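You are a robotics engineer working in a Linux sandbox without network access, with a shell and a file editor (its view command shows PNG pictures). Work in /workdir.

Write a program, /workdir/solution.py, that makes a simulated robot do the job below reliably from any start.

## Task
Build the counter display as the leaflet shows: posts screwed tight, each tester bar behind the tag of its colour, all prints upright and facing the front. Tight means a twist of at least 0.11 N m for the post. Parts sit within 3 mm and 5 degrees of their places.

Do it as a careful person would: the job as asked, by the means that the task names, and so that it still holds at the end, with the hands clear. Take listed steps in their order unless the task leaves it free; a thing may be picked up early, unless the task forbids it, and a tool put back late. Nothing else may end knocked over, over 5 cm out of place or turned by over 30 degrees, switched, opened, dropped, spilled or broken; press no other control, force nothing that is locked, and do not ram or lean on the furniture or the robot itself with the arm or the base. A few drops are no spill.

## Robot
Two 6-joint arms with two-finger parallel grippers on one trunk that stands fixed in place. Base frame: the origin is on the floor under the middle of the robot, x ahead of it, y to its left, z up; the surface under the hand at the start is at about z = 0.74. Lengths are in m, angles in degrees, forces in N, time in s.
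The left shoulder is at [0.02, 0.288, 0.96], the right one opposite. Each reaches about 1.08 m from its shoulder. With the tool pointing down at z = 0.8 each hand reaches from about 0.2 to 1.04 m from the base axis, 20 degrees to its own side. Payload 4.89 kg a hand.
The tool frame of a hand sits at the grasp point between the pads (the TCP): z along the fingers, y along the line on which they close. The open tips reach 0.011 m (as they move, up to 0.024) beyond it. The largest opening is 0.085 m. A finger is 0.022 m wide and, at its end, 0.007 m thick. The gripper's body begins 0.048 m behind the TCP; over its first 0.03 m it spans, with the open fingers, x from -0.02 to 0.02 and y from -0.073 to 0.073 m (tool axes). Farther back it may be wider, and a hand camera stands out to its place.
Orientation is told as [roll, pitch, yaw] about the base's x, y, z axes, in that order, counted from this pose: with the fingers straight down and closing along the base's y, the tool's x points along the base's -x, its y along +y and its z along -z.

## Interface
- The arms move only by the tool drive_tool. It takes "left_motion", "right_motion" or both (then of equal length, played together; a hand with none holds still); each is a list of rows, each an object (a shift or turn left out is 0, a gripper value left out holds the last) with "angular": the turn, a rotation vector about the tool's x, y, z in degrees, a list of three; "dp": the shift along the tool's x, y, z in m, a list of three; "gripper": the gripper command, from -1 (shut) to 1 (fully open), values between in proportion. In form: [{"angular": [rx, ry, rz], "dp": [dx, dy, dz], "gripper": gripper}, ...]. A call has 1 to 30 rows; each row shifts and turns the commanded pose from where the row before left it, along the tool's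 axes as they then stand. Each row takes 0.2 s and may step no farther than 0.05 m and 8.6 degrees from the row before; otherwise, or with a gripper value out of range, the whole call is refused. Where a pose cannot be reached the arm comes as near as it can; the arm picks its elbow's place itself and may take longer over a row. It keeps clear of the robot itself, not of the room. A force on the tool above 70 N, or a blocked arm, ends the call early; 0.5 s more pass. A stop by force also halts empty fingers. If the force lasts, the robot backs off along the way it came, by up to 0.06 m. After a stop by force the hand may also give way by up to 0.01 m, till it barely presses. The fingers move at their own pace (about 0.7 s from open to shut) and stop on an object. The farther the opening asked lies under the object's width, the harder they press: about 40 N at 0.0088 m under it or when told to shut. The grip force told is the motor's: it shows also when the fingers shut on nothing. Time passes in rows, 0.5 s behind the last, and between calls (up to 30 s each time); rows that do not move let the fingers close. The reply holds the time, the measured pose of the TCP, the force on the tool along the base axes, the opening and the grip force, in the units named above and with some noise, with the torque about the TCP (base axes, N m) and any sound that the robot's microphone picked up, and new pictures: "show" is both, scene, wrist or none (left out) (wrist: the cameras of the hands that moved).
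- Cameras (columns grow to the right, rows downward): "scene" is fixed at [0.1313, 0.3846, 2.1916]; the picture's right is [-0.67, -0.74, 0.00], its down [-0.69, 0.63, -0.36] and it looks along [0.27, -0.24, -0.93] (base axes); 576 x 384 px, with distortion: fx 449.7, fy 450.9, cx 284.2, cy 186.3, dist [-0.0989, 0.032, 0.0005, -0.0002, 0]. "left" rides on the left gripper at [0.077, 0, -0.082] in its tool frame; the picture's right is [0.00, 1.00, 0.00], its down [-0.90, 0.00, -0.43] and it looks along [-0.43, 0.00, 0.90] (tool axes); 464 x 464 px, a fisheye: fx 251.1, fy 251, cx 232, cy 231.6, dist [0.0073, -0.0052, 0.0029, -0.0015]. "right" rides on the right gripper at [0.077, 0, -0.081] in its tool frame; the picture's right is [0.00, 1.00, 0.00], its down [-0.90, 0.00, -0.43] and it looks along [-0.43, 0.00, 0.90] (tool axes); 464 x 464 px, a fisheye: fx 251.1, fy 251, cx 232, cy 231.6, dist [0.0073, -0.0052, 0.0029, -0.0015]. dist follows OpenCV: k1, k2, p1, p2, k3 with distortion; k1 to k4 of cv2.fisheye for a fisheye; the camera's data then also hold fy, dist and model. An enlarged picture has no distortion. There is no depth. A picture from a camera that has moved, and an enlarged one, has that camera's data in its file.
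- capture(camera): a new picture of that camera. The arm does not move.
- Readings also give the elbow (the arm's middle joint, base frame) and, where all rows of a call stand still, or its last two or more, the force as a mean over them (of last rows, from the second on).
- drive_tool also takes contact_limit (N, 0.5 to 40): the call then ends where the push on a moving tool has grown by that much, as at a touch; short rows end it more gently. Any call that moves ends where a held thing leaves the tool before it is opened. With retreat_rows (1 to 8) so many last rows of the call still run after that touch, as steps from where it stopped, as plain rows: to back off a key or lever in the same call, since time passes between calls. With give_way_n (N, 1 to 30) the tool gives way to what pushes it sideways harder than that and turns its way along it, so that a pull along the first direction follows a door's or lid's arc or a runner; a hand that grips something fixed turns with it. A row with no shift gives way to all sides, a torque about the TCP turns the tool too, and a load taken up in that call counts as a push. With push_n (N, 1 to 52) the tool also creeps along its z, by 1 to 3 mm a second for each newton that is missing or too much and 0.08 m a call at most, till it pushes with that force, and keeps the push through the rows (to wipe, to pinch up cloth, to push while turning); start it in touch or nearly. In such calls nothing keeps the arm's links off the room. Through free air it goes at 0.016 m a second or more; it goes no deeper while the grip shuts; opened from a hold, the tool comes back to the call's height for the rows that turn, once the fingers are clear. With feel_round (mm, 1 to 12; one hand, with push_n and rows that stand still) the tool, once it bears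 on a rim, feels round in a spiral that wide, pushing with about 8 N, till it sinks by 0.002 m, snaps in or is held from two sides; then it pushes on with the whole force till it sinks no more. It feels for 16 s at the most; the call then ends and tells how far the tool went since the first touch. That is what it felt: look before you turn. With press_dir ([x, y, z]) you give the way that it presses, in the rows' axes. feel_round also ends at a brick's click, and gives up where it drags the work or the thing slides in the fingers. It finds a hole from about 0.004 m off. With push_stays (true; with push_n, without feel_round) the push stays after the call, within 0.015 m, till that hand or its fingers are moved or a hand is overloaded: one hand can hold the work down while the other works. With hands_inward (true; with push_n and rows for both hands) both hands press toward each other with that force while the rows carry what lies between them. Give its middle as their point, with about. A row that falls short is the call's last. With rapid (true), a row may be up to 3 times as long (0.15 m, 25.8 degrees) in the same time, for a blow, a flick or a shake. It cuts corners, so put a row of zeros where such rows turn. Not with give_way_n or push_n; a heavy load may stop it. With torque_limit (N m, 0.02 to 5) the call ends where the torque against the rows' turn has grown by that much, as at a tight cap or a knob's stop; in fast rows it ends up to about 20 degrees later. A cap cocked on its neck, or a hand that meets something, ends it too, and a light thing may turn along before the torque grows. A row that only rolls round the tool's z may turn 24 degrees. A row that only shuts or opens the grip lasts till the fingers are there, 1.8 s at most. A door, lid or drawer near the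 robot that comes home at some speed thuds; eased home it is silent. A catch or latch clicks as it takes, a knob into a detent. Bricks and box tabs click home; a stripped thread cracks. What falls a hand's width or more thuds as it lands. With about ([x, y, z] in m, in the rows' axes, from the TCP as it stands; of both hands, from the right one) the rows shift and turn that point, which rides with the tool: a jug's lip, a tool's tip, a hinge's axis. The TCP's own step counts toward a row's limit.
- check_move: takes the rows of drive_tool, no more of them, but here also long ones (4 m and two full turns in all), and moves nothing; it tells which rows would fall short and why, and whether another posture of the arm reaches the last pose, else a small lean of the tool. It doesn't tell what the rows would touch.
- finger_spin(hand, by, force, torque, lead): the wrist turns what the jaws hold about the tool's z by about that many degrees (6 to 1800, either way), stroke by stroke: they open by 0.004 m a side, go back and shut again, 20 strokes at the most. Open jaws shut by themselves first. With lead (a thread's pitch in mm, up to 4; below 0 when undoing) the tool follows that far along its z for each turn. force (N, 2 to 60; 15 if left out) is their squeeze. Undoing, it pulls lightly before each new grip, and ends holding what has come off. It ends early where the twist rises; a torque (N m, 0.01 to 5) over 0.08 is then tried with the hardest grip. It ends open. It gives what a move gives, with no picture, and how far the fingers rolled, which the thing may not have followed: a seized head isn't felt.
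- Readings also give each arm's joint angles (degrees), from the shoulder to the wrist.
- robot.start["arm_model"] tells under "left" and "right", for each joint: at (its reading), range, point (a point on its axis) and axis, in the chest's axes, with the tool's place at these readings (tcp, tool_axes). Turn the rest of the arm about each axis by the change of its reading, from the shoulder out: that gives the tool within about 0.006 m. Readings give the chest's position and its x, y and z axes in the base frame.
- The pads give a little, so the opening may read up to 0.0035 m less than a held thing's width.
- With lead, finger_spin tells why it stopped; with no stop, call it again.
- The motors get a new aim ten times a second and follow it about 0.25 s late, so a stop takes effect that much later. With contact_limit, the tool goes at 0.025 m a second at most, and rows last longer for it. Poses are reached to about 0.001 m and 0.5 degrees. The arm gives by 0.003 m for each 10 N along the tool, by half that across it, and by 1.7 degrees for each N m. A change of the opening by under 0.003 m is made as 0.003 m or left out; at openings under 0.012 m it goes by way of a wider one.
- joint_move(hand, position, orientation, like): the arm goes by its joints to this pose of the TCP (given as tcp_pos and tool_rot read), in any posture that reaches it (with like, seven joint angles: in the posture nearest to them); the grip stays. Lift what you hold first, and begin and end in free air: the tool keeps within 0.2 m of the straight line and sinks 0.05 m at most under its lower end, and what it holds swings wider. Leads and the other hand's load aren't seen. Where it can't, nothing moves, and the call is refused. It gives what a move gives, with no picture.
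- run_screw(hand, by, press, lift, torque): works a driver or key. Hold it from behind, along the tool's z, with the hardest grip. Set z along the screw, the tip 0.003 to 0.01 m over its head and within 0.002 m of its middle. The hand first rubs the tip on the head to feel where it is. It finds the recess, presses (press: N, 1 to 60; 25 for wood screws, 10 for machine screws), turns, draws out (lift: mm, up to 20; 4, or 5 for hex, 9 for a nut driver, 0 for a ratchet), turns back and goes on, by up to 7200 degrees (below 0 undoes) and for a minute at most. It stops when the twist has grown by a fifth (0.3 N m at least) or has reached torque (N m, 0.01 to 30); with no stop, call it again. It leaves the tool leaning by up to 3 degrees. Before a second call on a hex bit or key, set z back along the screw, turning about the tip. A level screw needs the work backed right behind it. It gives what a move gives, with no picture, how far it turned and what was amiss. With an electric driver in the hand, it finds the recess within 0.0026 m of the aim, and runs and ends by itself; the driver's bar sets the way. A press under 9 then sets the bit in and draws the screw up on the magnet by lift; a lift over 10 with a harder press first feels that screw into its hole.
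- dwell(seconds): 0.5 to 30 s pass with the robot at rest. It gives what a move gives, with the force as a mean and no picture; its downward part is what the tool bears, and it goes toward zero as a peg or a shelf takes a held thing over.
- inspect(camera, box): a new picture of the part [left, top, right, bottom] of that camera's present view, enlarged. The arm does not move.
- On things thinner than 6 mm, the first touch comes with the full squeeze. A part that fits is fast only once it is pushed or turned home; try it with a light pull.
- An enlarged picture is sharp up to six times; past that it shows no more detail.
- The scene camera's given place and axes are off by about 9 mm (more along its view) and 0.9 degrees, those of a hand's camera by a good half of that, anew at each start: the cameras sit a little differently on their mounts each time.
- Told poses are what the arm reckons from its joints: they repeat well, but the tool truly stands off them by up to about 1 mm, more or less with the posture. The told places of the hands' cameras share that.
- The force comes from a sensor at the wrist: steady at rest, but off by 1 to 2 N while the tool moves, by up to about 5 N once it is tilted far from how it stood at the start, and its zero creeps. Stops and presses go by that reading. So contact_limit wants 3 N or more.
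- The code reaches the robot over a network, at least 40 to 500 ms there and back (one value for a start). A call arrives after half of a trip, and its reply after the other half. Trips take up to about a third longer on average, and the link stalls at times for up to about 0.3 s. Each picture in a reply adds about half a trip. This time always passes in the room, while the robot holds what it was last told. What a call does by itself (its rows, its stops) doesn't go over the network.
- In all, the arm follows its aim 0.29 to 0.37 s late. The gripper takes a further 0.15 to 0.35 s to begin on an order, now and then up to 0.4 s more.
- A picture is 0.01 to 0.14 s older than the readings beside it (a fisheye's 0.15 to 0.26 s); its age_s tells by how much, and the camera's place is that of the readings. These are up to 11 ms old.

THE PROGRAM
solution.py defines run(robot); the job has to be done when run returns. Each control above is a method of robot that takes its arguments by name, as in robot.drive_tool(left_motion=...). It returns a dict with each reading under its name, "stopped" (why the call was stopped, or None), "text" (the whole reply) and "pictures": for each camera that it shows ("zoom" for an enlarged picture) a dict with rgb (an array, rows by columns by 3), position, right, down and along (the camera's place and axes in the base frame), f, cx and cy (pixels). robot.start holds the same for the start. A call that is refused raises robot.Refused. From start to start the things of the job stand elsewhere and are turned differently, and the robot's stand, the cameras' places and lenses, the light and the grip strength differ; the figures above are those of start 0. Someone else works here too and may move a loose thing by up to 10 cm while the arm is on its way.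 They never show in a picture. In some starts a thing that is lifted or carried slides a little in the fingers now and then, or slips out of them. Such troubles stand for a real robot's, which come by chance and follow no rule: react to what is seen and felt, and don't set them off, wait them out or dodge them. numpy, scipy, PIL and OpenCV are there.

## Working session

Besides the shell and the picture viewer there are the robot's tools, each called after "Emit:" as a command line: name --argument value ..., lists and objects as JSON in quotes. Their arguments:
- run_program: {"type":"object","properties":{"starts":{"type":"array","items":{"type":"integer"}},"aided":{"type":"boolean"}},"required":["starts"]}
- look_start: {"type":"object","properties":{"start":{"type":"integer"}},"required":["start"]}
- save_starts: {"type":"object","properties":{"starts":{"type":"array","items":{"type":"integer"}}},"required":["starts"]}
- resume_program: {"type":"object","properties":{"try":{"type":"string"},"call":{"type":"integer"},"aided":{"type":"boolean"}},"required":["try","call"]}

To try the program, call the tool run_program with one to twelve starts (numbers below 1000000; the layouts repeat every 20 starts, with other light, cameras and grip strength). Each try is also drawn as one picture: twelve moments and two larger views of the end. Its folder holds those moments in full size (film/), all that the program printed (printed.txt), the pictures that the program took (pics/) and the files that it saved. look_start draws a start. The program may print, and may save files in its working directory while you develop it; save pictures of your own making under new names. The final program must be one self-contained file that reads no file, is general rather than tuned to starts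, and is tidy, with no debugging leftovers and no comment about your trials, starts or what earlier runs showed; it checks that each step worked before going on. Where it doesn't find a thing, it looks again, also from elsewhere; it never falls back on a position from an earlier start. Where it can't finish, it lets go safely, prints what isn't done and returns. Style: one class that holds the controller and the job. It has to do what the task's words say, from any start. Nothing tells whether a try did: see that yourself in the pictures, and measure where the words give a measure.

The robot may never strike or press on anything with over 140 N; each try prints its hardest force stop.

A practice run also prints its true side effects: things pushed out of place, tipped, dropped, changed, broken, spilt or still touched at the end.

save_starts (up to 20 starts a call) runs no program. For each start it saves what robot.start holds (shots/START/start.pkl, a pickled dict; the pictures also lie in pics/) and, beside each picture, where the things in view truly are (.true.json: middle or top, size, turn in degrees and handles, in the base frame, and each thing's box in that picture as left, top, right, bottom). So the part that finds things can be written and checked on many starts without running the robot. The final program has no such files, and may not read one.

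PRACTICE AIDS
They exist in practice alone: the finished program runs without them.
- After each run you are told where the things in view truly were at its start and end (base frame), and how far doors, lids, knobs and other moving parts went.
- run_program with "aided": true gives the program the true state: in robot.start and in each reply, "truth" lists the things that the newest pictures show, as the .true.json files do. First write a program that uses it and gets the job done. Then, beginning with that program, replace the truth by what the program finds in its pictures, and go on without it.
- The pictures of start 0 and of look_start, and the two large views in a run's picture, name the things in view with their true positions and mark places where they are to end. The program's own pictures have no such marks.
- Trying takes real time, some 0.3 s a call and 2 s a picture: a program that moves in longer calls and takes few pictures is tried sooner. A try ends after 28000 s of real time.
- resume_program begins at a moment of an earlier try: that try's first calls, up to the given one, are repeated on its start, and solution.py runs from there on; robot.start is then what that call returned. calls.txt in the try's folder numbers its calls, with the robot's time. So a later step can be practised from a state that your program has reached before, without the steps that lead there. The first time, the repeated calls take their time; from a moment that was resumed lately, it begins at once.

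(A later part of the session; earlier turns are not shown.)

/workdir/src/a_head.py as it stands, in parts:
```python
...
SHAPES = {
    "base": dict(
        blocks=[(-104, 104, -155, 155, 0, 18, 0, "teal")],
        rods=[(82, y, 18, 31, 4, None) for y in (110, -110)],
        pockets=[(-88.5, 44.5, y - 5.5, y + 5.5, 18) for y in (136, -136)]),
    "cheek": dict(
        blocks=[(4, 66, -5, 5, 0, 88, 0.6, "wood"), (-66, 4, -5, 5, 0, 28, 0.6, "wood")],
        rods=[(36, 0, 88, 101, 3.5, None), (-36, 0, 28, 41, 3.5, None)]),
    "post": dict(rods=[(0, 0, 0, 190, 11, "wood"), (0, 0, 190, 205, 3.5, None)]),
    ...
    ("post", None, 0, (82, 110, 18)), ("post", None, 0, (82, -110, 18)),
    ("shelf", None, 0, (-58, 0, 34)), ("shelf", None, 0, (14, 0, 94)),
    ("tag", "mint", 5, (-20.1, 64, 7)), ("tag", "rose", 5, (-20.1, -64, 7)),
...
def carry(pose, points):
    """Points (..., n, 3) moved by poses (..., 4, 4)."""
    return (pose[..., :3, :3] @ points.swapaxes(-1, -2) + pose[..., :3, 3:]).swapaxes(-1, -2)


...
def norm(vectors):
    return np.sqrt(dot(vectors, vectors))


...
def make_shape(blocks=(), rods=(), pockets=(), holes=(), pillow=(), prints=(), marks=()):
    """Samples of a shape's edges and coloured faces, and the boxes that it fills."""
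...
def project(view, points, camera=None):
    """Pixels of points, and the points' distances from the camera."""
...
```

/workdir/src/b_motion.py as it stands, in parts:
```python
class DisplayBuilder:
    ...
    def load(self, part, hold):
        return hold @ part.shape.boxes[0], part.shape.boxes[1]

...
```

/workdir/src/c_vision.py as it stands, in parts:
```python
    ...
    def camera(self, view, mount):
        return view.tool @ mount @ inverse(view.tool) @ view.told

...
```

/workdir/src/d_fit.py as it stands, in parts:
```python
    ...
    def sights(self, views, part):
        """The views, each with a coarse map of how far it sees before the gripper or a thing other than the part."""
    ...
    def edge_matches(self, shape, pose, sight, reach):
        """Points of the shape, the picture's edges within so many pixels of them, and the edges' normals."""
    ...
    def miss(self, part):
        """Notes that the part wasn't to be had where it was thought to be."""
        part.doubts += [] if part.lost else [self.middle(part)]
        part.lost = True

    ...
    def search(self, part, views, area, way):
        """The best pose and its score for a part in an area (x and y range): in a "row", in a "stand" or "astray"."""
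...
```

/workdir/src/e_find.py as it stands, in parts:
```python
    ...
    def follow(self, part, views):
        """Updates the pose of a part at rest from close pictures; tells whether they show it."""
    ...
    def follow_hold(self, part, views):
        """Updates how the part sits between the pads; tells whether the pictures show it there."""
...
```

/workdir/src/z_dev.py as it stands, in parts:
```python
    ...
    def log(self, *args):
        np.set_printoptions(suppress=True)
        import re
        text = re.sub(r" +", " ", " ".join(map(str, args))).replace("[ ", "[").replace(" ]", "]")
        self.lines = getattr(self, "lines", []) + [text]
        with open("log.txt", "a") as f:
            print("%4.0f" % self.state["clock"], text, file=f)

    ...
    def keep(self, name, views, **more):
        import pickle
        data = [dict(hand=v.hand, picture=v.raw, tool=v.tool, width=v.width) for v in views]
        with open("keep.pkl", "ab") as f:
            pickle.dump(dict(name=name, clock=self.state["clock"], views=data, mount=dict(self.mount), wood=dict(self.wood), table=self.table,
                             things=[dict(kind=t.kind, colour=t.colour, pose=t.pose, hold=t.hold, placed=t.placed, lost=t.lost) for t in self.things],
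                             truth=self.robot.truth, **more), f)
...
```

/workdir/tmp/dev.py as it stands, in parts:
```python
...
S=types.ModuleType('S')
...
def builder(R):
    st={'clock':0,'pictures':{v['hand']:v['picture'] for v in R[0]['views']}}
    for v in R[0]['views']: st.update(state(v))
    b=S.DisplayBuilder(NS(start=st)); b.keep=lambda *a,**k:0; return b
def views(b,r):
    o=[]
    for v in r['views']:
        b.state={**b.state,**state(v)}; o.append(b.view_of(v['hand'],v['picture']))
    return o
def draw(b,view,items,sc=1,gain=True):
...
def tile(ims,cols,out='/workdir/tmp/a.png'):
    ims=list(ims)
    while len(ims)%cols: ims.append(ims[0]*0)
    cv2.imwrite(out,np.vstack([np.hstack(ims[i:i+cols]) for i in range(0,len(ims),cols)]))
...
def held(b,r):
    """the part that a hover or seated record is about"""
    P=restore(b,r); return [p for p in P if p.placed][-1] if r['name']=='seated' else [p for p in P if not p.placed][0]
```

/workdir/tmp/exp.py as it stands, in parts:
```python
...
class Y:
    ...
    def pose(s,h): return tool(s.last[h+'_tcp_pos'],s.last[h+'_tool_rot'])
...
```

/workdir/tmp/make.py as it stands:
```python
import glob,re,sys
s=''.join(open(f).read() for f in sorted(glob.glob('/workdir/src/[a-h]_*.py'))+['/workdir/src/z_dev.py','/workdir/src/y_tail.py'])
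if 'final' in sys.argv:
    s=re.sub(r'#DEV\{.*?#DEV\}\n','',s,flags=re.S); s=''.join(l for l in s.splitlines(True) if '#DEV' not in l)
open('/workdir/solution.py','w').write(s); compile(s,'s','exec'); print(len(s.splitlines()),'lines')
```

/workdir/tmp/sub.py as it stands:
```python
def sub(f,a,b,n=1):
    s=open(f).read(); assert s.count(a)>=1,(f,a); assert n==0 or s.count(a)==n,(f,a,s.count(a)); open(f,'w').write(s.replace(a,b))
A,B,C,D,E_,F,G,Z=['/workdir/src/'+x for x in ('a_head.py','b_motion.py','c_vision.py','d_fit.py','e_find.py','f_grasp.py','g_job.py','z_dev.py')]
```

```bash
cd /workdir; sed -n '/== cheek/,/== post/p' runs/031_start156/log.txt | cut -c1-120 | head -100
```

```text
 179 == cheek
 231  plan cheek left cost 0.0 width 0.01 along [0. 0. -1.] [22. 0. 88.]
 240  follow cheek 0.59 [-0.6 0.5 0.7] [0.1 0.1 0.1] | err [-0.5 0.6 0.5] y-90.0 t0
 246  shut left 0.01 39.9 [-0.7, -1.0, 0.2]
 251  hold cheek 0.47 [-0. 0.6 -0.1] [-0.3 0.4 0.] | err [-0.5 0.5 0.1] y-90.0 t0
 251  follow base 0.66 [0.8 -0.2 -1.3] [0.3 0.2 -0.3] | err [0.5 0. -0.5] y-90.0 t0
 257  hold cheek 0.49 [0. 0. -0.2] [-0. 0.1 0.1] | err [-0.6 0.5 0.6] y-90.0 t0
 257  follow base 0.66 [-0. 0.2 -0.1] [-0.1 0.1 -0.] | err [0.5 0.2 -0.6] y-90.0 t0
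 264  peck [0. 0.] [0.3 -0.2 11.8] [-0.6, -0.4, 0.4]
 267  peck [-0.4 0.2] [0.2 -0.1 11.9] [-0.5, -0.7, 0.2]
 270  peck [-0.6 0.2] [-0.9 0.1 10.6] [-0.3, -0.8, 0.6]
 273  peck [0. 0.6] [-0. 1. 11.7] [-0.8, -0.7, -0.5]
 277  peck [-0.2 -0.8] [0.1 -0.2 11.5] [-0.9, -0.5, 0.1]
 281  hold cheek 0.47 [-0.1 0.1 0.2] [0. -0. -0.1] | err [-0.2 0.8 0.3] y-90.0 t1
 281  follow base 0.67 [-0.1 -0.1 -0.3] [-0. -0. -0.] | err [0.4 0.1 -0.9] y-90.0 t0
 286  hold cheek 0.49 [-0. -0. -0.1] [0. 0. 0.1] | err [-0.3 0.2 0.4] y-90.0 t1
 286  follow base 0.66 [-0. 0.1 0.] [-0.1 -0. 0.] | err [0.4 0.3 -0.8] y-90.0 t0
 294  peck [0. 0.] [-0.1 -0. 12.5] [-0.9, -0.4, 0.2]
 297  peck [0.4 0.] [0.2 0.2 12.2] [-0.6, -0.8, -0.7]
 300  peck [0.2 -0.6] [0.4 -0.5 12.2] [-0.5, -0.2, -0.2]
 303  peck [-0.8 0.] [-0.9 0.1 11.1] [-0.7, -1.3, -0.4]
 306  peck [0.2 0.8] [-0.3 0.7 12.2] [-1.1, -0.7, 0.6]
 309  peck [0.8 0.4] [0.9 0.4 12.7] [-0.8, -0.8, -0.5]
 312  peck [-0.4 -0.8] [-0.2 -0.6 12.1] [-0.3, 0.0, 0.1]
 315  peck [1. -0.6] [0.9 -0.8 12.4] [-0.2, -0.2, -0.5]
 318  peck [0.4 1.2] [0.5 1.3 12.6] [-0.4, -1.2, 0.6]
 323  hold cheek 0.47 [-0.1 0.2 0.1] [0. 0. 0.] | err [-1. 1.1 0.1] y-90.0 t0
 323  follow base 0.68 [-0. 0. -0.1] [-0. -0. -0.] | err [0.4 0.3 -0.9] y-90.0 t0
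 328  hold cheek 0.53 [-0.2 0.1 -0.] [0. -0. 0.1] | err [-1.1 1.2 0.2] y-90.0 t0
 328  follow base 0.66 [-0. 0.1 0.2] [0. 0. 0.] | err [0.3 0.4 -0.8] y-90.0 t0
 336  peck [0. 0.] [0.6 0.2 12.7] [-0.3, -0.9, 0.2]
 338  peck [-0.2 0.] [-0.1 0. 12.3] [-0.4, -0.6, -0.1]
 341  peck [0. -0.6] [-0.3 -0.9 12.5] [-1.2, -0.6, -0.2]
 344  peck [-0.6 0.4] [-0.3 0.3 12.6] [-0.6, -0.7, 0.2]
 347  peck [0.6 -0.6] [0.7 -1. 12.6] [-0.7, -0.2, 0.1]
 350  peck [-1. 0.] [-0.6 0.3 11.8] [-0.4, -0.6, 0.3]
 353  peck [0.2 1.] [0.4 1.4 12.5] [0.0, -0.4, 0.2]
 356  peck [0.6 -0.2] [0.5 -0.7 12.7] [-0.8, -0.5, 0.0]
 360  peck [-1. -0.4] [-1.3 0. 10.9] [-0.7, -0.5, -1.2]
 362  peck [1. 0.2] [0.8 -0.3 12.8] [-0.6, -0.7, -0.1]
 365  peck [0.8 0.8] [0.9 0.7 12.8] [-0.7, -0.7, -0.2]
 368  peck [-0.6 1.2] [0. 1. 12.4] [-0.2, -1.0, 0.5]
 371  peck [-1. -0.8] [-1.1 0.1 11.4] [-0.3, -0.3, 0.0]
 374  peck [-0.8 -0.8] [-0.4 -0.9 12.3] [-0.6, -0.2, -0.3]
 377  peck [1.6 0.] [1.8 -0.2 12.5] [-0.7, -1.3, -0.5]
 382  peck [-1. 1.2] [-1.5 0.9 1.3] [-0.3, -1.8, 0.3]
 392  follow base 0.68 [1. 0.1 0.] [-0. -0.1 0.1] 
 392  seated cheek 0.68 0.38 [-1.4 3.5 3.8] [-0.1 -3.2 1.4] | err [1.6 0.4 -0.4] y-90.0 t0
 392 == cheek
 410  plan cheek left cost 0.0 width 0.01 along [0. 0. -1.] [22. 0. 88.]
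 417  follow cheek 0.56 [0.1 1.1 0.7] [0.2 -0. 0.1] | err [-0.1 0.8 -0.3] y-90.0 t0
 424  shut left 0.01 39.7 [-0.3, -0.2, -0.1]
 432  hold cheek 0.46 [-0.4 -1.5 0.5] [0.1 0.4 -0.2] | err [-1.1 0.8 0.4] y-90.0 t0
 432  follow base 0.64 [0.1 -0.1 -0.8] [-0.1 -0.1 0.2] | err [0.4 0.3 -1.5] y-90.0 t0
 436  hold cheek 0.52 [0.3 0.4 -0.2] [-0.1 -0. 0.] | err [-0.2 0.4 0.1] y-90.0 t0
 436  follow base 0.62 [-0. 0.2 0.4] [-0.1 -0.1 -0.] | err [0.4 0.5 -1.2] y-90.0 t0
 444  peck [0. 0.] [0.1 -0.1 11.7] [-1.0, -0.9, 0.7]
 448  peck [-0.2 0.4] [-0.3 -0.2 11.5] [-1.3, -0.8, 0.1]
 450  peck [0.2 0.6] [0.4 0.3 12.3] [-0.3, -0.8, 0.2]
 454  peck [-0.4 0.6] [0.3 0.6 12.2] [-0.8, -0.9, 0.1]
 456  peck [-0.6 0.6] [-0.8 0.5 11.3] [-0.9, -1.1, 0.5]
 461  hold cheek 0.48 [-0.4 0. 0.1] [-0.1 0. -0.1] | err [-0.7 0.2 0.] y-90.0 t1
 461  follow base 0.64 [-0.1 0.2 -0.3] [-0. -0. 0.] | err [0.3 0.7 -1.5] y-90.0 t0
 466  hold cheek 0.52 [-0. -0.1 0.1] [-0. -0. 0.] | err [-1. 0.5 0.9] y-90.0 t1
 466  follow base 0.62 [-0.1 -0. 0.3] [-0. 0.1 -0.] | err [0.3 0.6 -1.2] y-90.0 t0
 474  peck [0. 0.] [0.2 -0.3 12.4] [-0.7, -1.0, 0.5]
 477  peck [-0.2 0.2] [0.4 -0.5 12.6] [-0.6, -0.4, 0.5]
 480  peck [-0.2 0.4] [-0.6 0.3 11.9] [-0.8, -0.7, 0.0]
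 483  peck [0.2 0.4] [-0.1 0.5 12.4] [-0.8, -0.2, -0.7]
 486  peck [0.8 0.4] [0.9 -0.1 12.5] [-0.5, -1.2, 0.0]
 490  peck [-0.6 -0.6] [-0.9 0.3 11.5] [-0.3, -0.8, 0.7]
 493  peck [-0.6 -0.6] [-0.6 -0.6 11.8] [-1.6, -0.5, -0.3]
 496  peck [0.6 0.8] [0.5 0.4 12.6] [-0.5, -0.6, -0.1]
 499  peck [0. 1.2] [-0.1 1.1 12.] [-0.6, -0.8, 0.3]
 503  hold cheek 0.48 [0. 0. 0.1] [0.1 0.1 0.1] | err [-0.4 1.1 0.6] y-90.0 t0
 503  follow base 0.64 [0. 0. -0.] [0. -0. 0.] | err [0.3 0.6 -1.2] y-90.0 t0
 508  hold cheek 0.54 [0.2 0. -0.1] [-0.1 -0.2 -0.1] | err [-0.9 0.9 0.1] y-90.0 t0
 508  follow base 0.63 [-0. -0. 0.2] [0. -0.1 -0.] | err [0.3 0.6 -1.] y-90.0 t0
 516  peck [0. 0.] [0.1 0.2 12.3] [-1.3, -0.5, 0.6]
 519  peck [-0.2 -0.4] [-0.2 -0.8 11.9] [-0.8, -1.0, 0.0]
 522  peck [-0.4 0.2] [-0.3 0.2 11.9] [-0.3, -0.6, -0.3]
 525  peck [0.6 -0.2] [0.7 -0. 12.9] [-0.1, -0.8, -0.6]
 528  peck [0. 1.] [-0.5 0.7 11.7] [0.0, -1.3, 0.0]
 531  peck [0.6 0.8] [0.8 0.5 12.7] [0.1, -0.7, 0.1]
 536  peck [-1. -0.2] [-0.7 -0. 1.1] [-0.4, -0.8, -0.2]
 547  follow base 0.61 [1. 0.1 -0.1] [-0. -0. -0.2] | err [1.3 0.7 -1.1] y-90.0 t0
 547  seated cheek 0.54 0.36 [-0.3 -0.1 11.1] [0.4 -0.1 -0.1] | err [1.2 0.8 -0.7] y-90.0 t0
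 547 == post
```

```bash
cd /workdir; for s in 141 143 147 150 153; do echo $s;  sed -n '/== cheek/,/== post/p' runs/031_start$s/log.txt | awk '/hold cheek|follow base/{a[n++%2]=$0; next} /peck/{if(!p){print a[n%2]; print a[(n+1)%2]}; p=1; l=$0; k++; next} /push/{print; next} {if(p)print k, l; p=0;k=0}' | cut -c1-110; done | head -90
```

```text
141
 248  hold cheek 0.56 [-0.5 -0.3 0.4] [-0.1 0.1 0.1] | err [-1.6 -1. 1.3] y-90.0 t0
 248  follow base 0.67 [-0. -0.1 0.1] [0.1 0. 0.] | err [-0.9 -0.7 -0.2] y-90.0 t0
12  302  peck [-0.8 0.6] [-1.3 0.7 0.6] [0.7, -0.6, 0.4]
 355  hold cheek 0.55 [0.2 0.2 0.3] [0. 0. -0.1] | err [-1.3 -0.6 1.2] y-90.0 t0
 355  follow base 0.65 [-0.1 0.1 0.3] [-0.2 -0. -0.] | err [-0.2 -0.2 0.6] y-90.0 t0
12  410  peck [-1. -0.2] [-1.3 -0.1 0.7] [0.6, -0.8, -0.2]
143
 246  hold cheek 0.51 [-0.1 -0.1 0.1] [0.1 -0.1 0.2] | err [-1.8 -0.9 0.8] y-90.0 t0
 246  follow base 0.65 [-0.2 -0.4 0.4] [0.2 0.1 -0.] | err [-0.5 -1.2 -0.4] y-90.0 t0
21  332  peck [-1. -0.2] [-1.4 0.1 0.5] [-0.2, 0.5, 1.3]
 381  hold cheek 0.48 [-0.3 -0.3 0.3] [0. 0.1 0.] | err [-2.4 -0.6 0.8] y-90.0 t0
 381  follow base 0.60 [-0.3 -0.2 0.7] [-0.1 0. 0.] | err [-0.8 -0.8 -0.5] y-90.0 t0
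14  437  peck [-1. 0.6] [-0.7 0.1 0.1] [-0.3, 0.3, 1.6]
147
 251  hold cheek 0.61 [-0.5 0.1 -0.1] [0.1 -0.3 -0.] | err [-2.5 1.1 0.5] y-90.0 t1
 251  follow base 0.65 [-0.1 0.1 0.1] [-0. 0.1 -0.] | err [-0.9 0.5 0.2] y-90.0 t0
11  304  peck [-0.6 0.8] [-0.9 0.9 0.3] [-0.2, -0.2, 0.5]
 357  hold cheek 0.50 [-0.6 -0.3 -0.1] [0.1 -0.2 -0.1] | err [-3.2 0.8 0.8] y-90.0 t0
 357  follow base 0.62 [-0.2 -0.1 0.1] [-0. 0.1 0.] | err [-1.6 1. 0.1] y-90.0 t0
10  408  peck [-0.6 0.8] [-0.9 0.4 0.3] [0.2, -0.2, 0.6]
150
 265  hold cheek 0.53 [-0.2 -0.4 0.1] [-0.1 -0.1 -0.1] | err [-0.6 -0.8 1.3] y-90.0 t0
 265  follow base 0.66 [-0.1 -0. 0.1] [0.1 0.1 0.] | err [0.6 -1.5 0.4] y-90.0 t0
13  322  peck [-1. -0.6] [-1.3 -0. 0.8] [0.9, 0.0, 0.8]
 375  hold cheek 0.48 [0.1 -0. 0.4] [0.1 0.1 -0.1] | err [0.3 -1.1 0.6] y-90.0 t0
 375  follow base 0.62 [-0. 0. 0.4] [-0.1 0. -0.] | err [0.6 -1.6 -0.3] y-90.0 t0
1  384  peck [0. 0.] [0.4 0.1 0.6] [1.4, 0.4, 1.2]
153
 240  hold cheek 0.54 [-0.1 0.5 0.1] [0.1 0.2 0.1] | err [-2.1 -0.3 1.] y-90.0 t1
 240  follow base 0.67 [-0.2 0.2 0.3] [0.1 0.2 0.] | err [-0.9 -0.5 0.1] y-90.0 t0
20  327  peck [-0.4 -0.6] [-0.5 -0.2 0.2] [-0.1, 0.3, 0.5]
 377  hold cheek 0.41 [-0.4 -0.2 0.3] [-0. 0.2 -0.1] | err [-1.7 -0.4 1.8] y-90.0 t0
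 377  follow base 0.63 [-0.1 -0.1 0.6] [-0.2 -0.1 -0.1] | err [-0.3 -0.1 0.] y-90.0 t0
12  431  peck [-0.6 -0.6] [-0.6 -0.1 1.4] [-0.4, 0.1, 1.0]
```

```bash
cd /workdir/tmp; cat > t70.py <<'E'
import glob,re,sys,numpy as np,collections
np.set_printoptions(precision=2,suppress=True,linewidth=200)
D=collections.defaultdict(list)
for f in sorted(glob.glob('../runs/0*/log.txt')):
    if not int(sys.argv[1])<=int(f[8:11])<=int(sys.argv[2]): continue
    name=None;n=0;idx=0
    for l in open(f):
        if '==' in l: name=l.split('==')[1].strip(); n=0; idx+=1
        m=re.search(r'peck \[(.*?)\] \[(.*?)\]',l)
        if m:
            n+=1; v=np.array(m[2].split(),float); o=np.array(m[1].split(),float)
            if v[2]<3.5: D[name.split()[-1]].append((n,*v[:2],*o,int(f[8:11]),idx))
for k,v in D.items():
    v=np.array(v); many=v[v[:,0]>1]
    print(k,len(v),'pecks mean %.1f max %d first %.2f'%(v[:,0].mean(),v[:,0].max(),(v[:,0]==1).mean()),'all',v[:,1:3].mean(0),v[:,1:3].std(0),'many',many[:,1:3].mean(0),many[:,1:3].std(0))
    if k=='cheek':
        for r in sorted(set(v[:,5])): w=v[v[:,5]==r]; print('  ',r,w[:,0].astype(int),w[:,1])
E
python t70.py 23 31
```

```text
cheek 84 pecks mean 6.2 max 30 first 0.36 all [-0.36 -0.01] [0.5  0.38] many [-0.55  0.05] [0.43 0.38]
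   23.0 [5 1 2 1 3 2 1 1 1 1 1 1 1 1 1 1 1 2] [-0.1 -0.1  0.2  0.3 -0.  -0.1  0.1 -0.2 -0.1  0.4 -0.2 -0.3  0.4  0.4  0.8 -0.  -0.1 -0.5]
   26.0 [5 2 1 1 2 1 1 3 3 5 2 1] [ 0.1 -0.3  0.1 -0.7  0.   1.1  0.1 -0.2 -0.2  0.  -0.7 -0.4]
   27.0 [ 1 12  2 11  5  1  2 11  3  1  1  1  1  8  5  1  5  3  1] [-0.2 -0.2  0.4 -0.3 -0.5  0.1 -0.1 -0.9 -0.6 -0.5 -0.4 -0.3 -0.2 -0.1 -0.6  0.4 -0.4 -0.4  0.3]
   28.0 [ 3 11  6  7] [-0.1 -1.  -0.4 -0.6]
   29.0 [6 2 1] [-0.3 -0.6 -0.5]
   30.0 [20  3  1 29 29  8  3  1 11  3 14 20 20  9  4  2] [-0.3 -0.5 -0.6 -0.6 -1.2 -0.7 -0.9 -0.6 -0.8 -0.7 -0.9 -1.1 -1.1 -0.4 -0.5 -0.6]
   31.0 [12 12 21 14 11 10 13  1 20 12 30 21] [-1.3 -1.3 -1.4 -0.7 -0.9 -0.9 -1.3  0.4 -0.5 -0.6 -1.5 -0.7]
post 88 pecks mean 1.3 max 6 first 0.76 all [0.17 0.04] [0.5  0.48] many [0.17 0.04] [0.56 0.58]
shelf 77 pecks mean 1.3 max 8 first 0.84 all [ 0.15 -0.07] [0.54 0.41] many [-0.32  0.08] [0.57 0.59]
tag 104 pecks mean 1.9 max 17 first 0.80 all [-0.06  0.2 ] [0.4  0.37] many [-0.06  0.12] [0.41 0.42]
bar 123 pecks mean 1.0 max 2 first 0.96 all [0.13 0.1 ] [0.44 0.52] many [ 0.14 -0.06] [0.38 0.67]
header 25 pecks mean 1.0 max 2 first 0.96 all [-0.04 -0.12] [0.48 0.57] many [-0.1  0. ] [0. 0.]
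```

```bash
cd /workdir/tmp; cat > mkhov.py <<'E'
from dev import *
for run in sorted(os.listdir('/workdir/runs')):
    if int(run[:3])<26 or not os.path.exists(f'/workdir/runs/{run}/keep.pkl') or os.path.exists(f'hov/{run}.pkl'): continue
    R=[]
    with open(f'/workdir/runs/{run}/keep.pkl','rb') as f:
        while 1:
            try: r=pickle.load(f)
            except Exception: break
            if r.get('part')=='post': break
            if r['name'] in ('start','hover','approach','seated'): R.append(r)
    pickle.dump(R,open(f'hov/{run}.pkl','wb'))
E
mkdir -p hov; python mkhov.py; cat > t71.py <<'E'
from dev import *
ims=[]
for run in ('031_start156','031_start143'):
    R=pickle.load(open(f'hov/{run}.pkl','rb')); b=builder(R)
    r=[r for r in R if r['name']=='hover'][2]; p=held(b,r); b.wood=r['wood']; V=views(b,r); b.held[r['hand']]=p; b.robot.truth=r['truth']
    b.log=print
    b.follow_hold(p,V); b.follow(b.base,V)
    for v in V: ims.append(draw(b,v,[(p,p.pose),(b.base,b.base.pose)],2)[:900,:900] if v.lens is not None else cv2.resize(draw(b,v,[(p,p.pose),(b.base,b.base.pose)],2),(900,900)))
tile(ims,2)
E
python t71.py
```

```text
  hold cheek 0.47 [-0.   0.2  0.2] [ 0.1 -0.  -0.1] | err [-0.2  0.8  0.2] y-90.0 t1
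  follow base 0.67 [-0.1 -0.1 -0.3] [-0. -0. -0.] | err [ 0.4  0.1 -0.9] y-90.0 t0
  hold cheek 0.44 [ 0.2 -0.   0.2] [-0.2 -0.1 -0. ] | err [-1.9 -0.1  0.7] y-90.0 t0
  follow base 0.68 [0.3 0.1 0.1] [ 0.  -0.   0.1] | err [-0.3 -1.1 -0.2] y-90.0 t0
```

View /workdir/tmp/a.png

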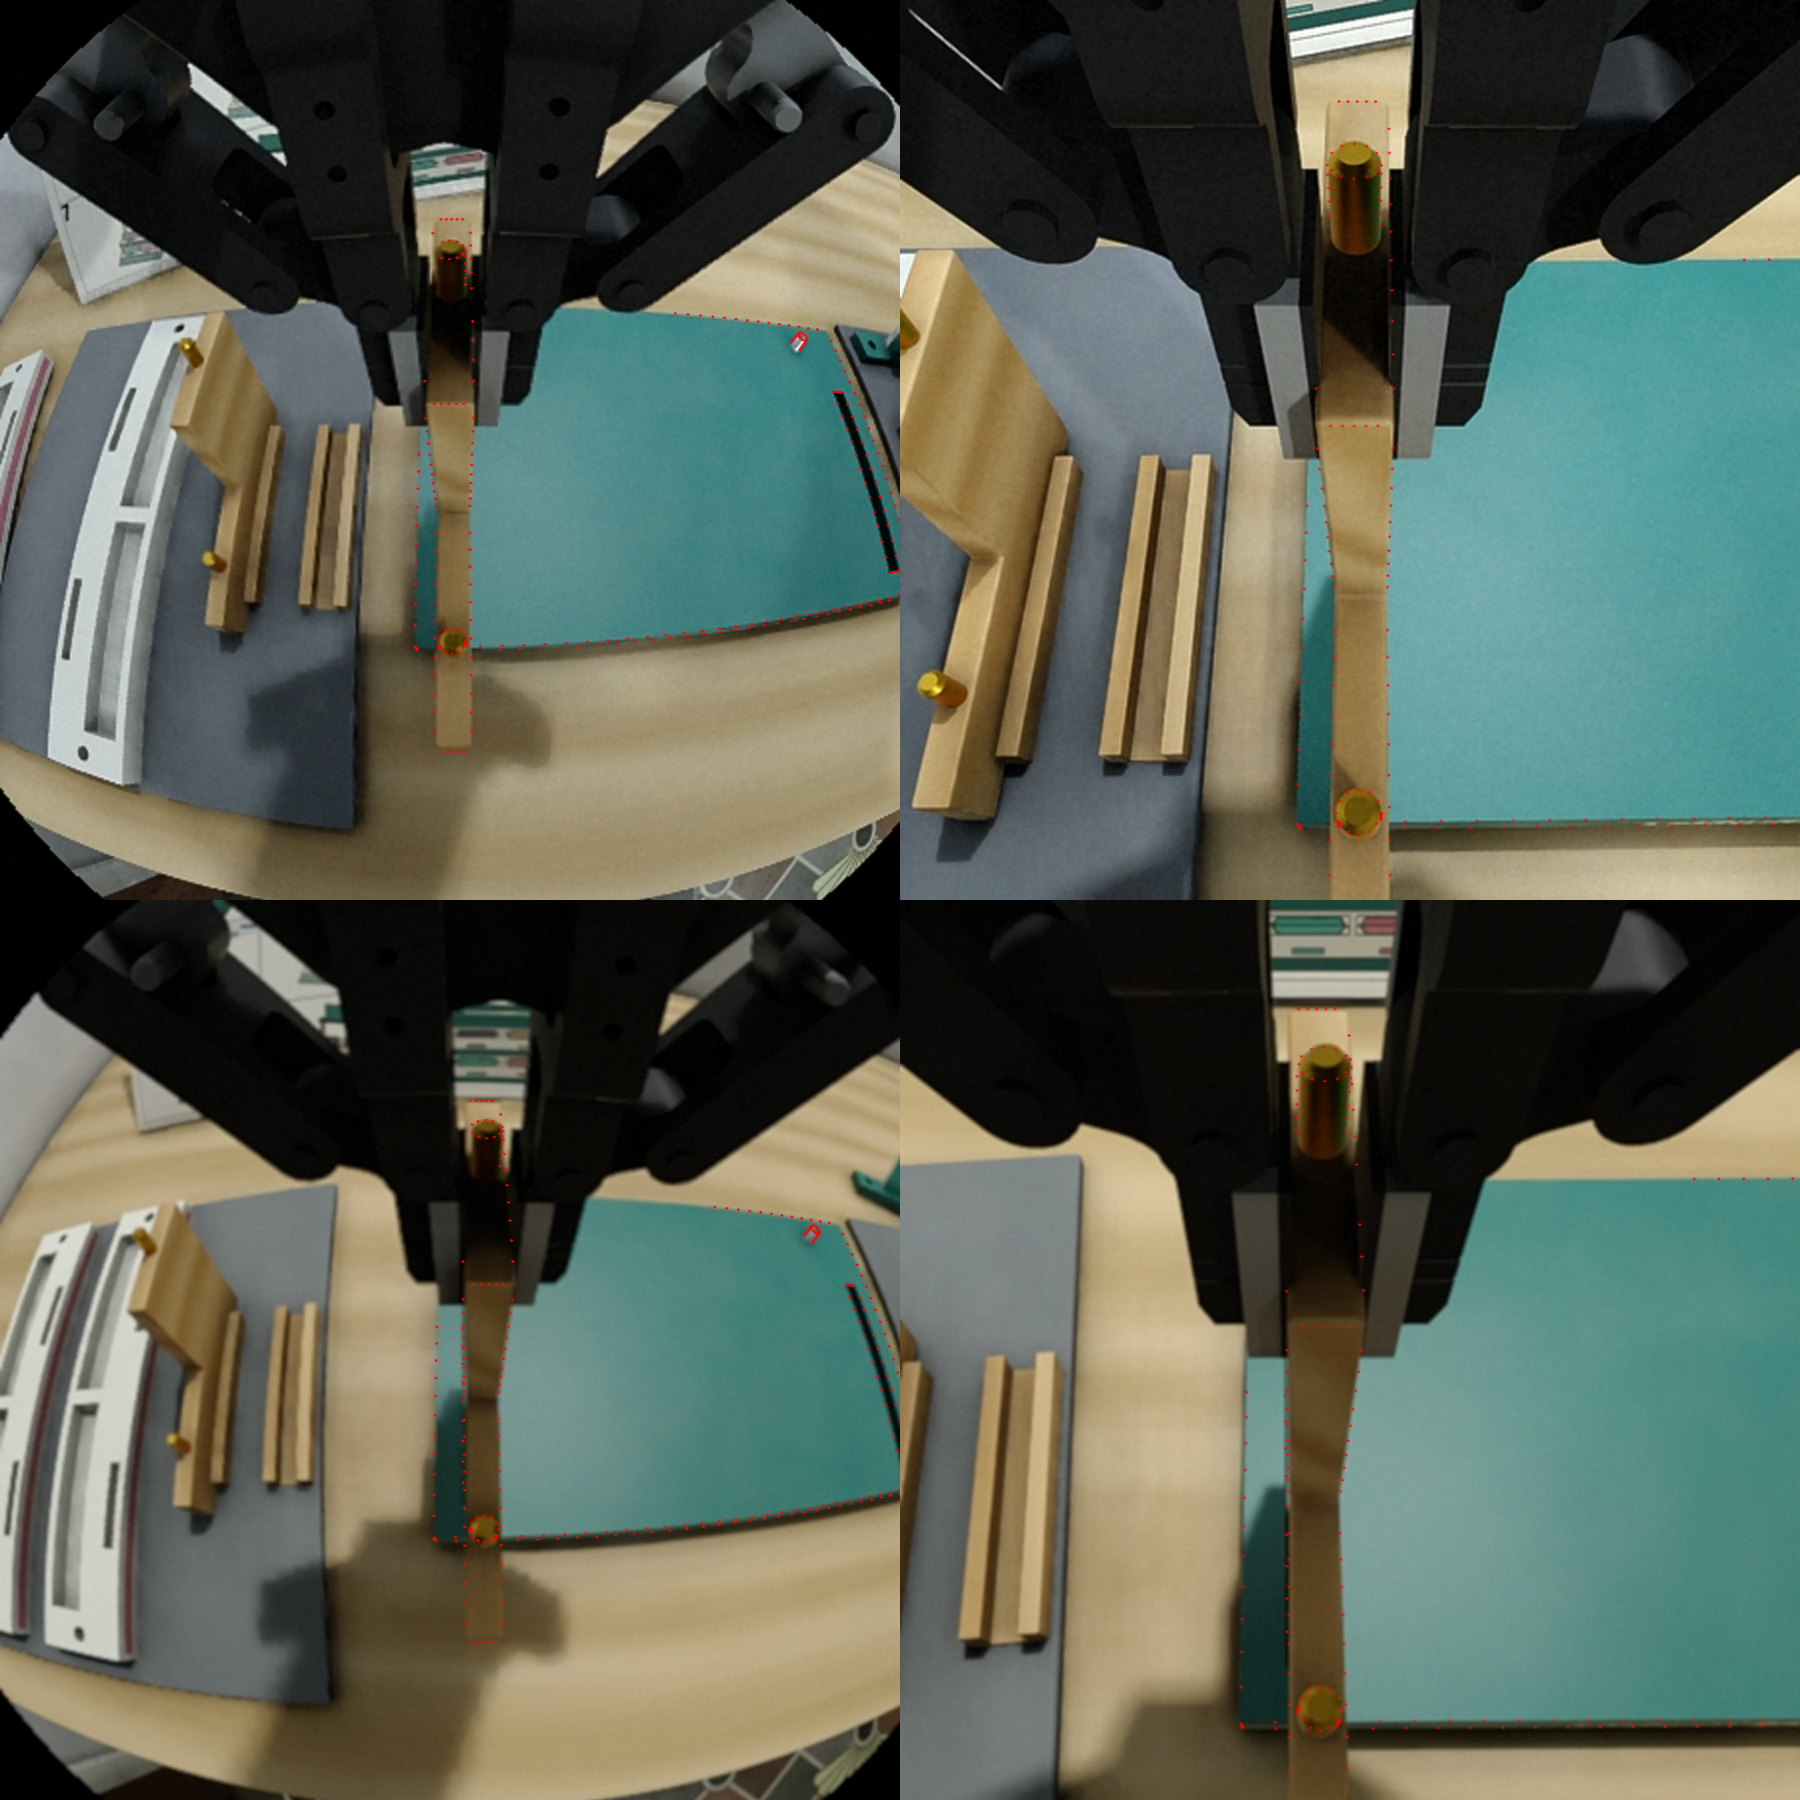

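```bash
cd /workdir/tmp; cat > t72.py <<'E'
from dev import *
import collections
D=collections.defaultdict(list)
def resid(b,p,pose,V,tag):
    for s in b.sights(V,p):
        pts,px,n=b.edge_matches(p.shape,pose,s,4); v=s[0]
        if not len(pts): continue
        w=S.carry(pose,pts); u=S.project(v,w)[0]; miss=((px-u)*n).sum(1)
        g=np.stack([((S.project(v,w+pose[:3,k]*1e-3)[0]-u)*n).sum(1) for k in range(3)],1)
        sc=v.focal[0]*1e-3/np.linalg.norm(w-v.camera[:3,3],axis=1); P=pts*1e3
        groups={'front':np.abs(P[:,0]+66)<.8,'step':np.abs(P[:,0]-4)<.8,'back':np.abs(P[:,0]-66)<.8,'pin-':(np.abs(P[:,0]+36)<4)&(P[:,2]>29),'pin+':(np.abs(P[:,0]-36)<4)&(P[:,2]>89)} if p.kind=='cheek' else {'bfront':np.abs(P[:,0]+104)<.5,'bback':np.abs(P[:,0]-104)<.5,'sfront':(np.abs(P[:,0]+88.5)<.3)&(np.abs(P[:,1])<150),'sback':(np.abs(P[:,0]-44.5)<.3)&(np.abs(P[:,1])<150),'stud':(np.abs(P[:,0]-82)<5)&(P[:,2]>19)}
        for k,m in groups.items():
            m=m&(np.abs(g[:,0])>.6*sc)
            if m.sum()>2: D[tag,k].append(np.median(miss[m]/g[m,0]))
for f in sorted(glob.glob('hov/*.pkl'))[-20:]:
    R=pickle.load(open(f,'rb')); b=builder(R); b.log=lambda *a:0; n=0
    for r in R[1:]:
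        if r['name']=='hover':
            n+=1
            if n>2: continue
        if r.get('part')!='cheek' or r['name']=='approach': continue
        p=held(b,r); b.wood=r['wood']; V=views(b,r); b.held={'left':None,'right':None}
        if r['name']=='hover':
            b.held[r['hand']]=p; b.follow_hold(p,V); b.follow(b.base,V); resid(b,p,p.pose,V,'hover%d'%n); resid(b,b.base,b.base.pose,V,'hover%d'%n)
        else:
            n=0; b.built.members=[b.base]; b.built.shape=b.base.shape; b.follow(b.base,V); resid(b,p,p.pose,V,'seated'); resid(b,b.base,b.base.pose,V,'seated')
for k in sorted(D): v=np.array(D[k]); print(k,len(v),np.percentile(v,[25,50,75]))
E
OMP_NUM_THREADS=1 python t72.py
```

```text
('hover1', 'back') 28 [0.04 0.08 0.13]
('hover1', 'bback') 75 [-0.66 -0.22  0.34]
('hover1', 'bfront') 75 [-0.01  0.03  0.07]
('hover1', 'front') 32 [0.16 0.81 1.13]
('hover1', 'pin+') 56 [0.06 0.21 0.45]
('hover1', 'pin-') 80 [-0.46 -0.15 -0.08]
('hover1', 'sback') 20 [-0.23  0.01  0.22]
('hover1', 'sfront') 19 [0.02 0.09 0.22]
('hover1', 'step') 73 [-0.02  0.1   0.5 ]
('hover1', 'stud') 40 [-0.33 -0.1   0.23]
('hover2', 'back') 27 [0.04 0.1  0.16]
('hover2', 'bback') 78 [-0.51 -0.21  0.27]
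('hover2', 'bfront') 40 [0.02 0.04 0.06]
('hover2', 'front') 40 [0.89 1.01 1.23]
('hover2', 'pin+') 58 [0.06 0.21 0.44]
('hover2', 'pin-') 80 [-0.26 -0.13 -0.02]
('hover2', 'sback') 20 [-0.01  0.1   0.16]
('hover2', 'sfront') 2 [-0.    0.01  0.02]
('hover2', 'step') 76 [-0.01  0.15  0.66]
('hover2', 'stud') 40 [-0.42 -0.03  0.17]
('seated', 'back') 40 [-0.51 -0.21  0.08]
('seated', 'bback') 12 [-0.07 -0.03 -0.01]
('seated', 'bfront') 40 [-0.03 -0.    0.02]
('seated', 'front') 40 [0.1  0.35 0.49]
('seated', 'pin+') 40 [-0.43 -0.08  0.24]
('seated', 'pin-') 40 [-0.95 -0.76 -0.49]
('seated', 'sfront') 2 [0.14 0.15 0.15]
('seated', 'step') 40 [-0.2   0.02  0.26]
('seated', 'stud') 12 [0.03 0.11 0.16]
```

```bash
cd /workdir/tmp; cat > t73.py <<'E'
from dev import *
import re
old=S.make_shape(**S.SHAPES['cheek'])
VAR={'new':dict(blocks=[(4, 65.7, -5, 5, 0, 88, 0.6, "wood"), (-65.7, 4, -5, 5, 0, 28, 0.6, "wood")],rods=[(36, 0, 88, 101, 3.5, None), (-36.7, 0, 28, 41, 3.5, None)])}
SH={'old':old,**{k:S.make_shape(**v) for k,v in VAR.items()}}
out=[]
for f in sorted(glob.glob('hov/*.pkl'))[-22:]:
    R=pickle.load(open(f,'rb')); b=builder(R); b.log=lambda *a:0
    pecks=[(int(l[:4]),np.array(re.search(r'\] \[(.*?)\]',l)[1].split(),float)) for l in open(f'../runs/{f[4:-4]}/log.txt') if 'peck' in l]
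    for i,r in enumerate(R):
        if r['name']=='hover' and r['part']=='cheek' and i+1<len(R) and R[i+1]['name']=='seated':
            ok=[m for c,m in pecks if r['clock']<c<R[i+1]['clock']][-1]
            p=held(b,r); b.wood=r['wood']; V=views(b,r); b.held={'left':None,'right':None}; b.held[r['hand']]=p; o={}
            h0,p0=p.hold,p.pose
            for k,s in SH.items():
                p.shape=s; p.hold,p.pose=h0,p0
                b.follow_hold(p,V)
                if k=='old': ref=p.pose
                b.follow_hold(p,V); o[k]=ok[0]+(p.pose[0,3]-ref[0,3])*1e3
            out.append(list(o.values()))
out=np.array(out); print(out.T,out.mean(0),out.std(0))
E
OMP_NUM_THREADS=1 python t73.py; cat >> t70.py <<'E'
v=np.array(D['shelf'])
for i in (5,6): w=v[v[:,6]==i]; print(i,len(w),w[:,:3].mean(0),w[w[:,0]>1][:,:3])
v=np.array(D['tag']); print(v[v[:,0]>2][:,[0,1,2,5,6]])
E
python t70.py 23 31 | tail -45
```

```text
[[-0.29  0.26 -0.11 -0.63  0.4  -0.48 -1.28 -0.35 -0.03 -0.98 -0.58 -0.61 -2.23 -0.6  -0.46 -0.73 -0.34 -0.51 -0.61 -0.56 -1.19 -0.59 -0.95 -0.67 -0.77 -0.73 -0.7  -1.12 -1.1  -0.38 -0.53 -0.59
  -1.56 -1.3  -1.39 -0.7  -0.91 -0.89 -1.29 -1.06 -0.64 -0.65 -1.49 -0.63]
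 [-0.57  0.4  -0.32 -1.12  1.25  0.35 -0.49  0.8   3.4  -0.52 -0.84  0.23 -0.73  0.27  0.51 -0.74  0.48  0.59 -0.84  0.15  0.11 -0.74 -0.1  -0.99  0.13 -1.06 -0.14 -0.59 -0.6   0.67  0.57 -0.23
  -0.21 -0.23 -0.86  0.1  -0.02 -0.05 -0.37 -0.06  0.01  0.77 -0.64  0.55]] [-0.74 -0.04] [0.47 0.77]
cheek 84 pecks mean 6.2 max 30 first 0.36 all [-0.36 -0.01] [0.5  0.38] many [-0.55  0.05] [0.43 0.38]
   23.0 [5 1 2 1 3 2 1 1 1 1 1 1 1 1 1 1 1 2] [-0.1 -0.1  0.2  0.3 -0.  -0.1  0.1 -0.2 -0.1  0.4 -0.2 -0.3  0.4  0.4  0.8 -0.  -0.1 -0.5]
   26.0 [5 2 1 1 2 1 1 3 3 5 2 1] [ 0.1 -0.3  0.1 -0.7  0.   1.1  0.1 -0.2 -0.2  0.  -0.7 -0.4]
   27.0 [ 1 12  2 11  5  1  2 11  3  1  1  1  1  8  5  1  5  3  1] [-0.2 -0.2  0.4 -0.3 -0.5  0.1 -0.1 -0.9 -0.6 -0.5 -0.4 -0.3 -0.2 -0.1 -0.6  0.4 -0.4 -0.4  0.3]
   28.0 [ 3 11  6  7] [-0.1 -1.  -0.4 -0.6]
   29.0 [6 2 1] [-0.3 -0.6 -0.5]
   30.0 [20  3  1 29 29  8  3  1 11  3 14 20 20  9  4  2] [-0.3 -0.5 -0.6 -0.6 -1.2 -0.7 -0.9 -0.6 -0.8 -0.7 -0.9 -1.1 -1.1 -0.4 -0.5 -0.6]
   31.0 [12 12 21 14 11 10 13  1 20 12 30 21] [-1.3 -1.3 -1.4 -0.7 -0.9 -0.9 -1.3  0.4 -0.5 -0.6 -1.5 -0.7]
post 88 pecks mean 1.3 max 6 first 0.76 all [0.17 0.04] [0.5  0.48] many [0.17 0.04] [0.56 0.58]
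shelf 77 pecks mean 1.3 max 8 first 0.84 all [ 0.15 -0.07] [0.54 0.41] many [-0.32  0.08] [0.57 0.59]
tag 104 pecks mean 1.9 max 17 first 0.80 all [-0.06  0.2 ] [0.4  0.37] many [-0.06  0.12] [0.41 0.42]
bar 123 pecks mean 1.0 max 2 first 0.96 all [0.13 0.1 ] [0.44 0.52] many [ 0.14 -0.06] [0.38 0.67]
header 25 pecks mean 1.0 max 2 first 0.96 all [-0.04 -0.12] [0.48 0.57] many [-0.1  0. ] [0. 0.]
5 38 [ 1.58 -0.09 -0.06] [[ 3.  -0.6  0.9]
 [ 2.   0.4 -0.5]
 [ 8.  -1.  -0.5]
 [ 2.  -0.2  0.7]
 [ 2.   0.5  0.3]
 [ 2.  -0.7  0.2]
 [ 3.   0.1 -1.3]
 [ 3.  -0.7  0.4]
 [ 5.  -1.5  0.4]
 [ 2.  -0.  -0.2]]
6 39 [ 1.05  0.37 -0.08] [[ 2.   0.1  0.5]
 [ 2.  -0.2  0.1]]
[[ 5.   0.7  0.8 27.   9. ]
 [ 3.   0.3 -0.  27.   8. ]
 [17.   0.3  0.3 28.  10. ]
 [15.  -0.1 -0.5 29.  10. ]
 [16.  -0.1 -0.5 29.  10. ]
 [17.  -0.5  1.2 29.   9. ]
 [ 5.  -0.   0.4 30.   8. ]
 [ 3.   0.   0.3 31.   7. ]
 [ 3.   0.2  0.1 31.   7. ]
 [ 3.  -0.5  0.5 31.   7. ]
 [ 3.   0.2  0.3 31.   9. ]]
```

```bash
cd /workdir/tmp; python - <<'E'
from sub import *
sub(A,'''[(4, 66, -5, 5, 0, 88, 0.6, "wood"), (-66, 4, -5, 5, 0, 28, 0.6, "wood")]''','''[(4, 65.7, -5, 5, 0, 88, 0.6, "wood"), (-65.7, 4, -5, 5, 0, 28, 0.6, "wood")]''')
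sub(A,"(-36, 0, 28, 41, 3.5, None)","(-36.7, 0, 28, 41, 3.5, None)")
sub(A,'(-58, 0, 34)), ("shelf", None, 0, (14, 0, 94))','(-58.4, 0, 34)), ("shelf", None, 0, (14.3, 0, 94))')
E
cd ..; python tmp/make.py
```

```text
1848 lines
```

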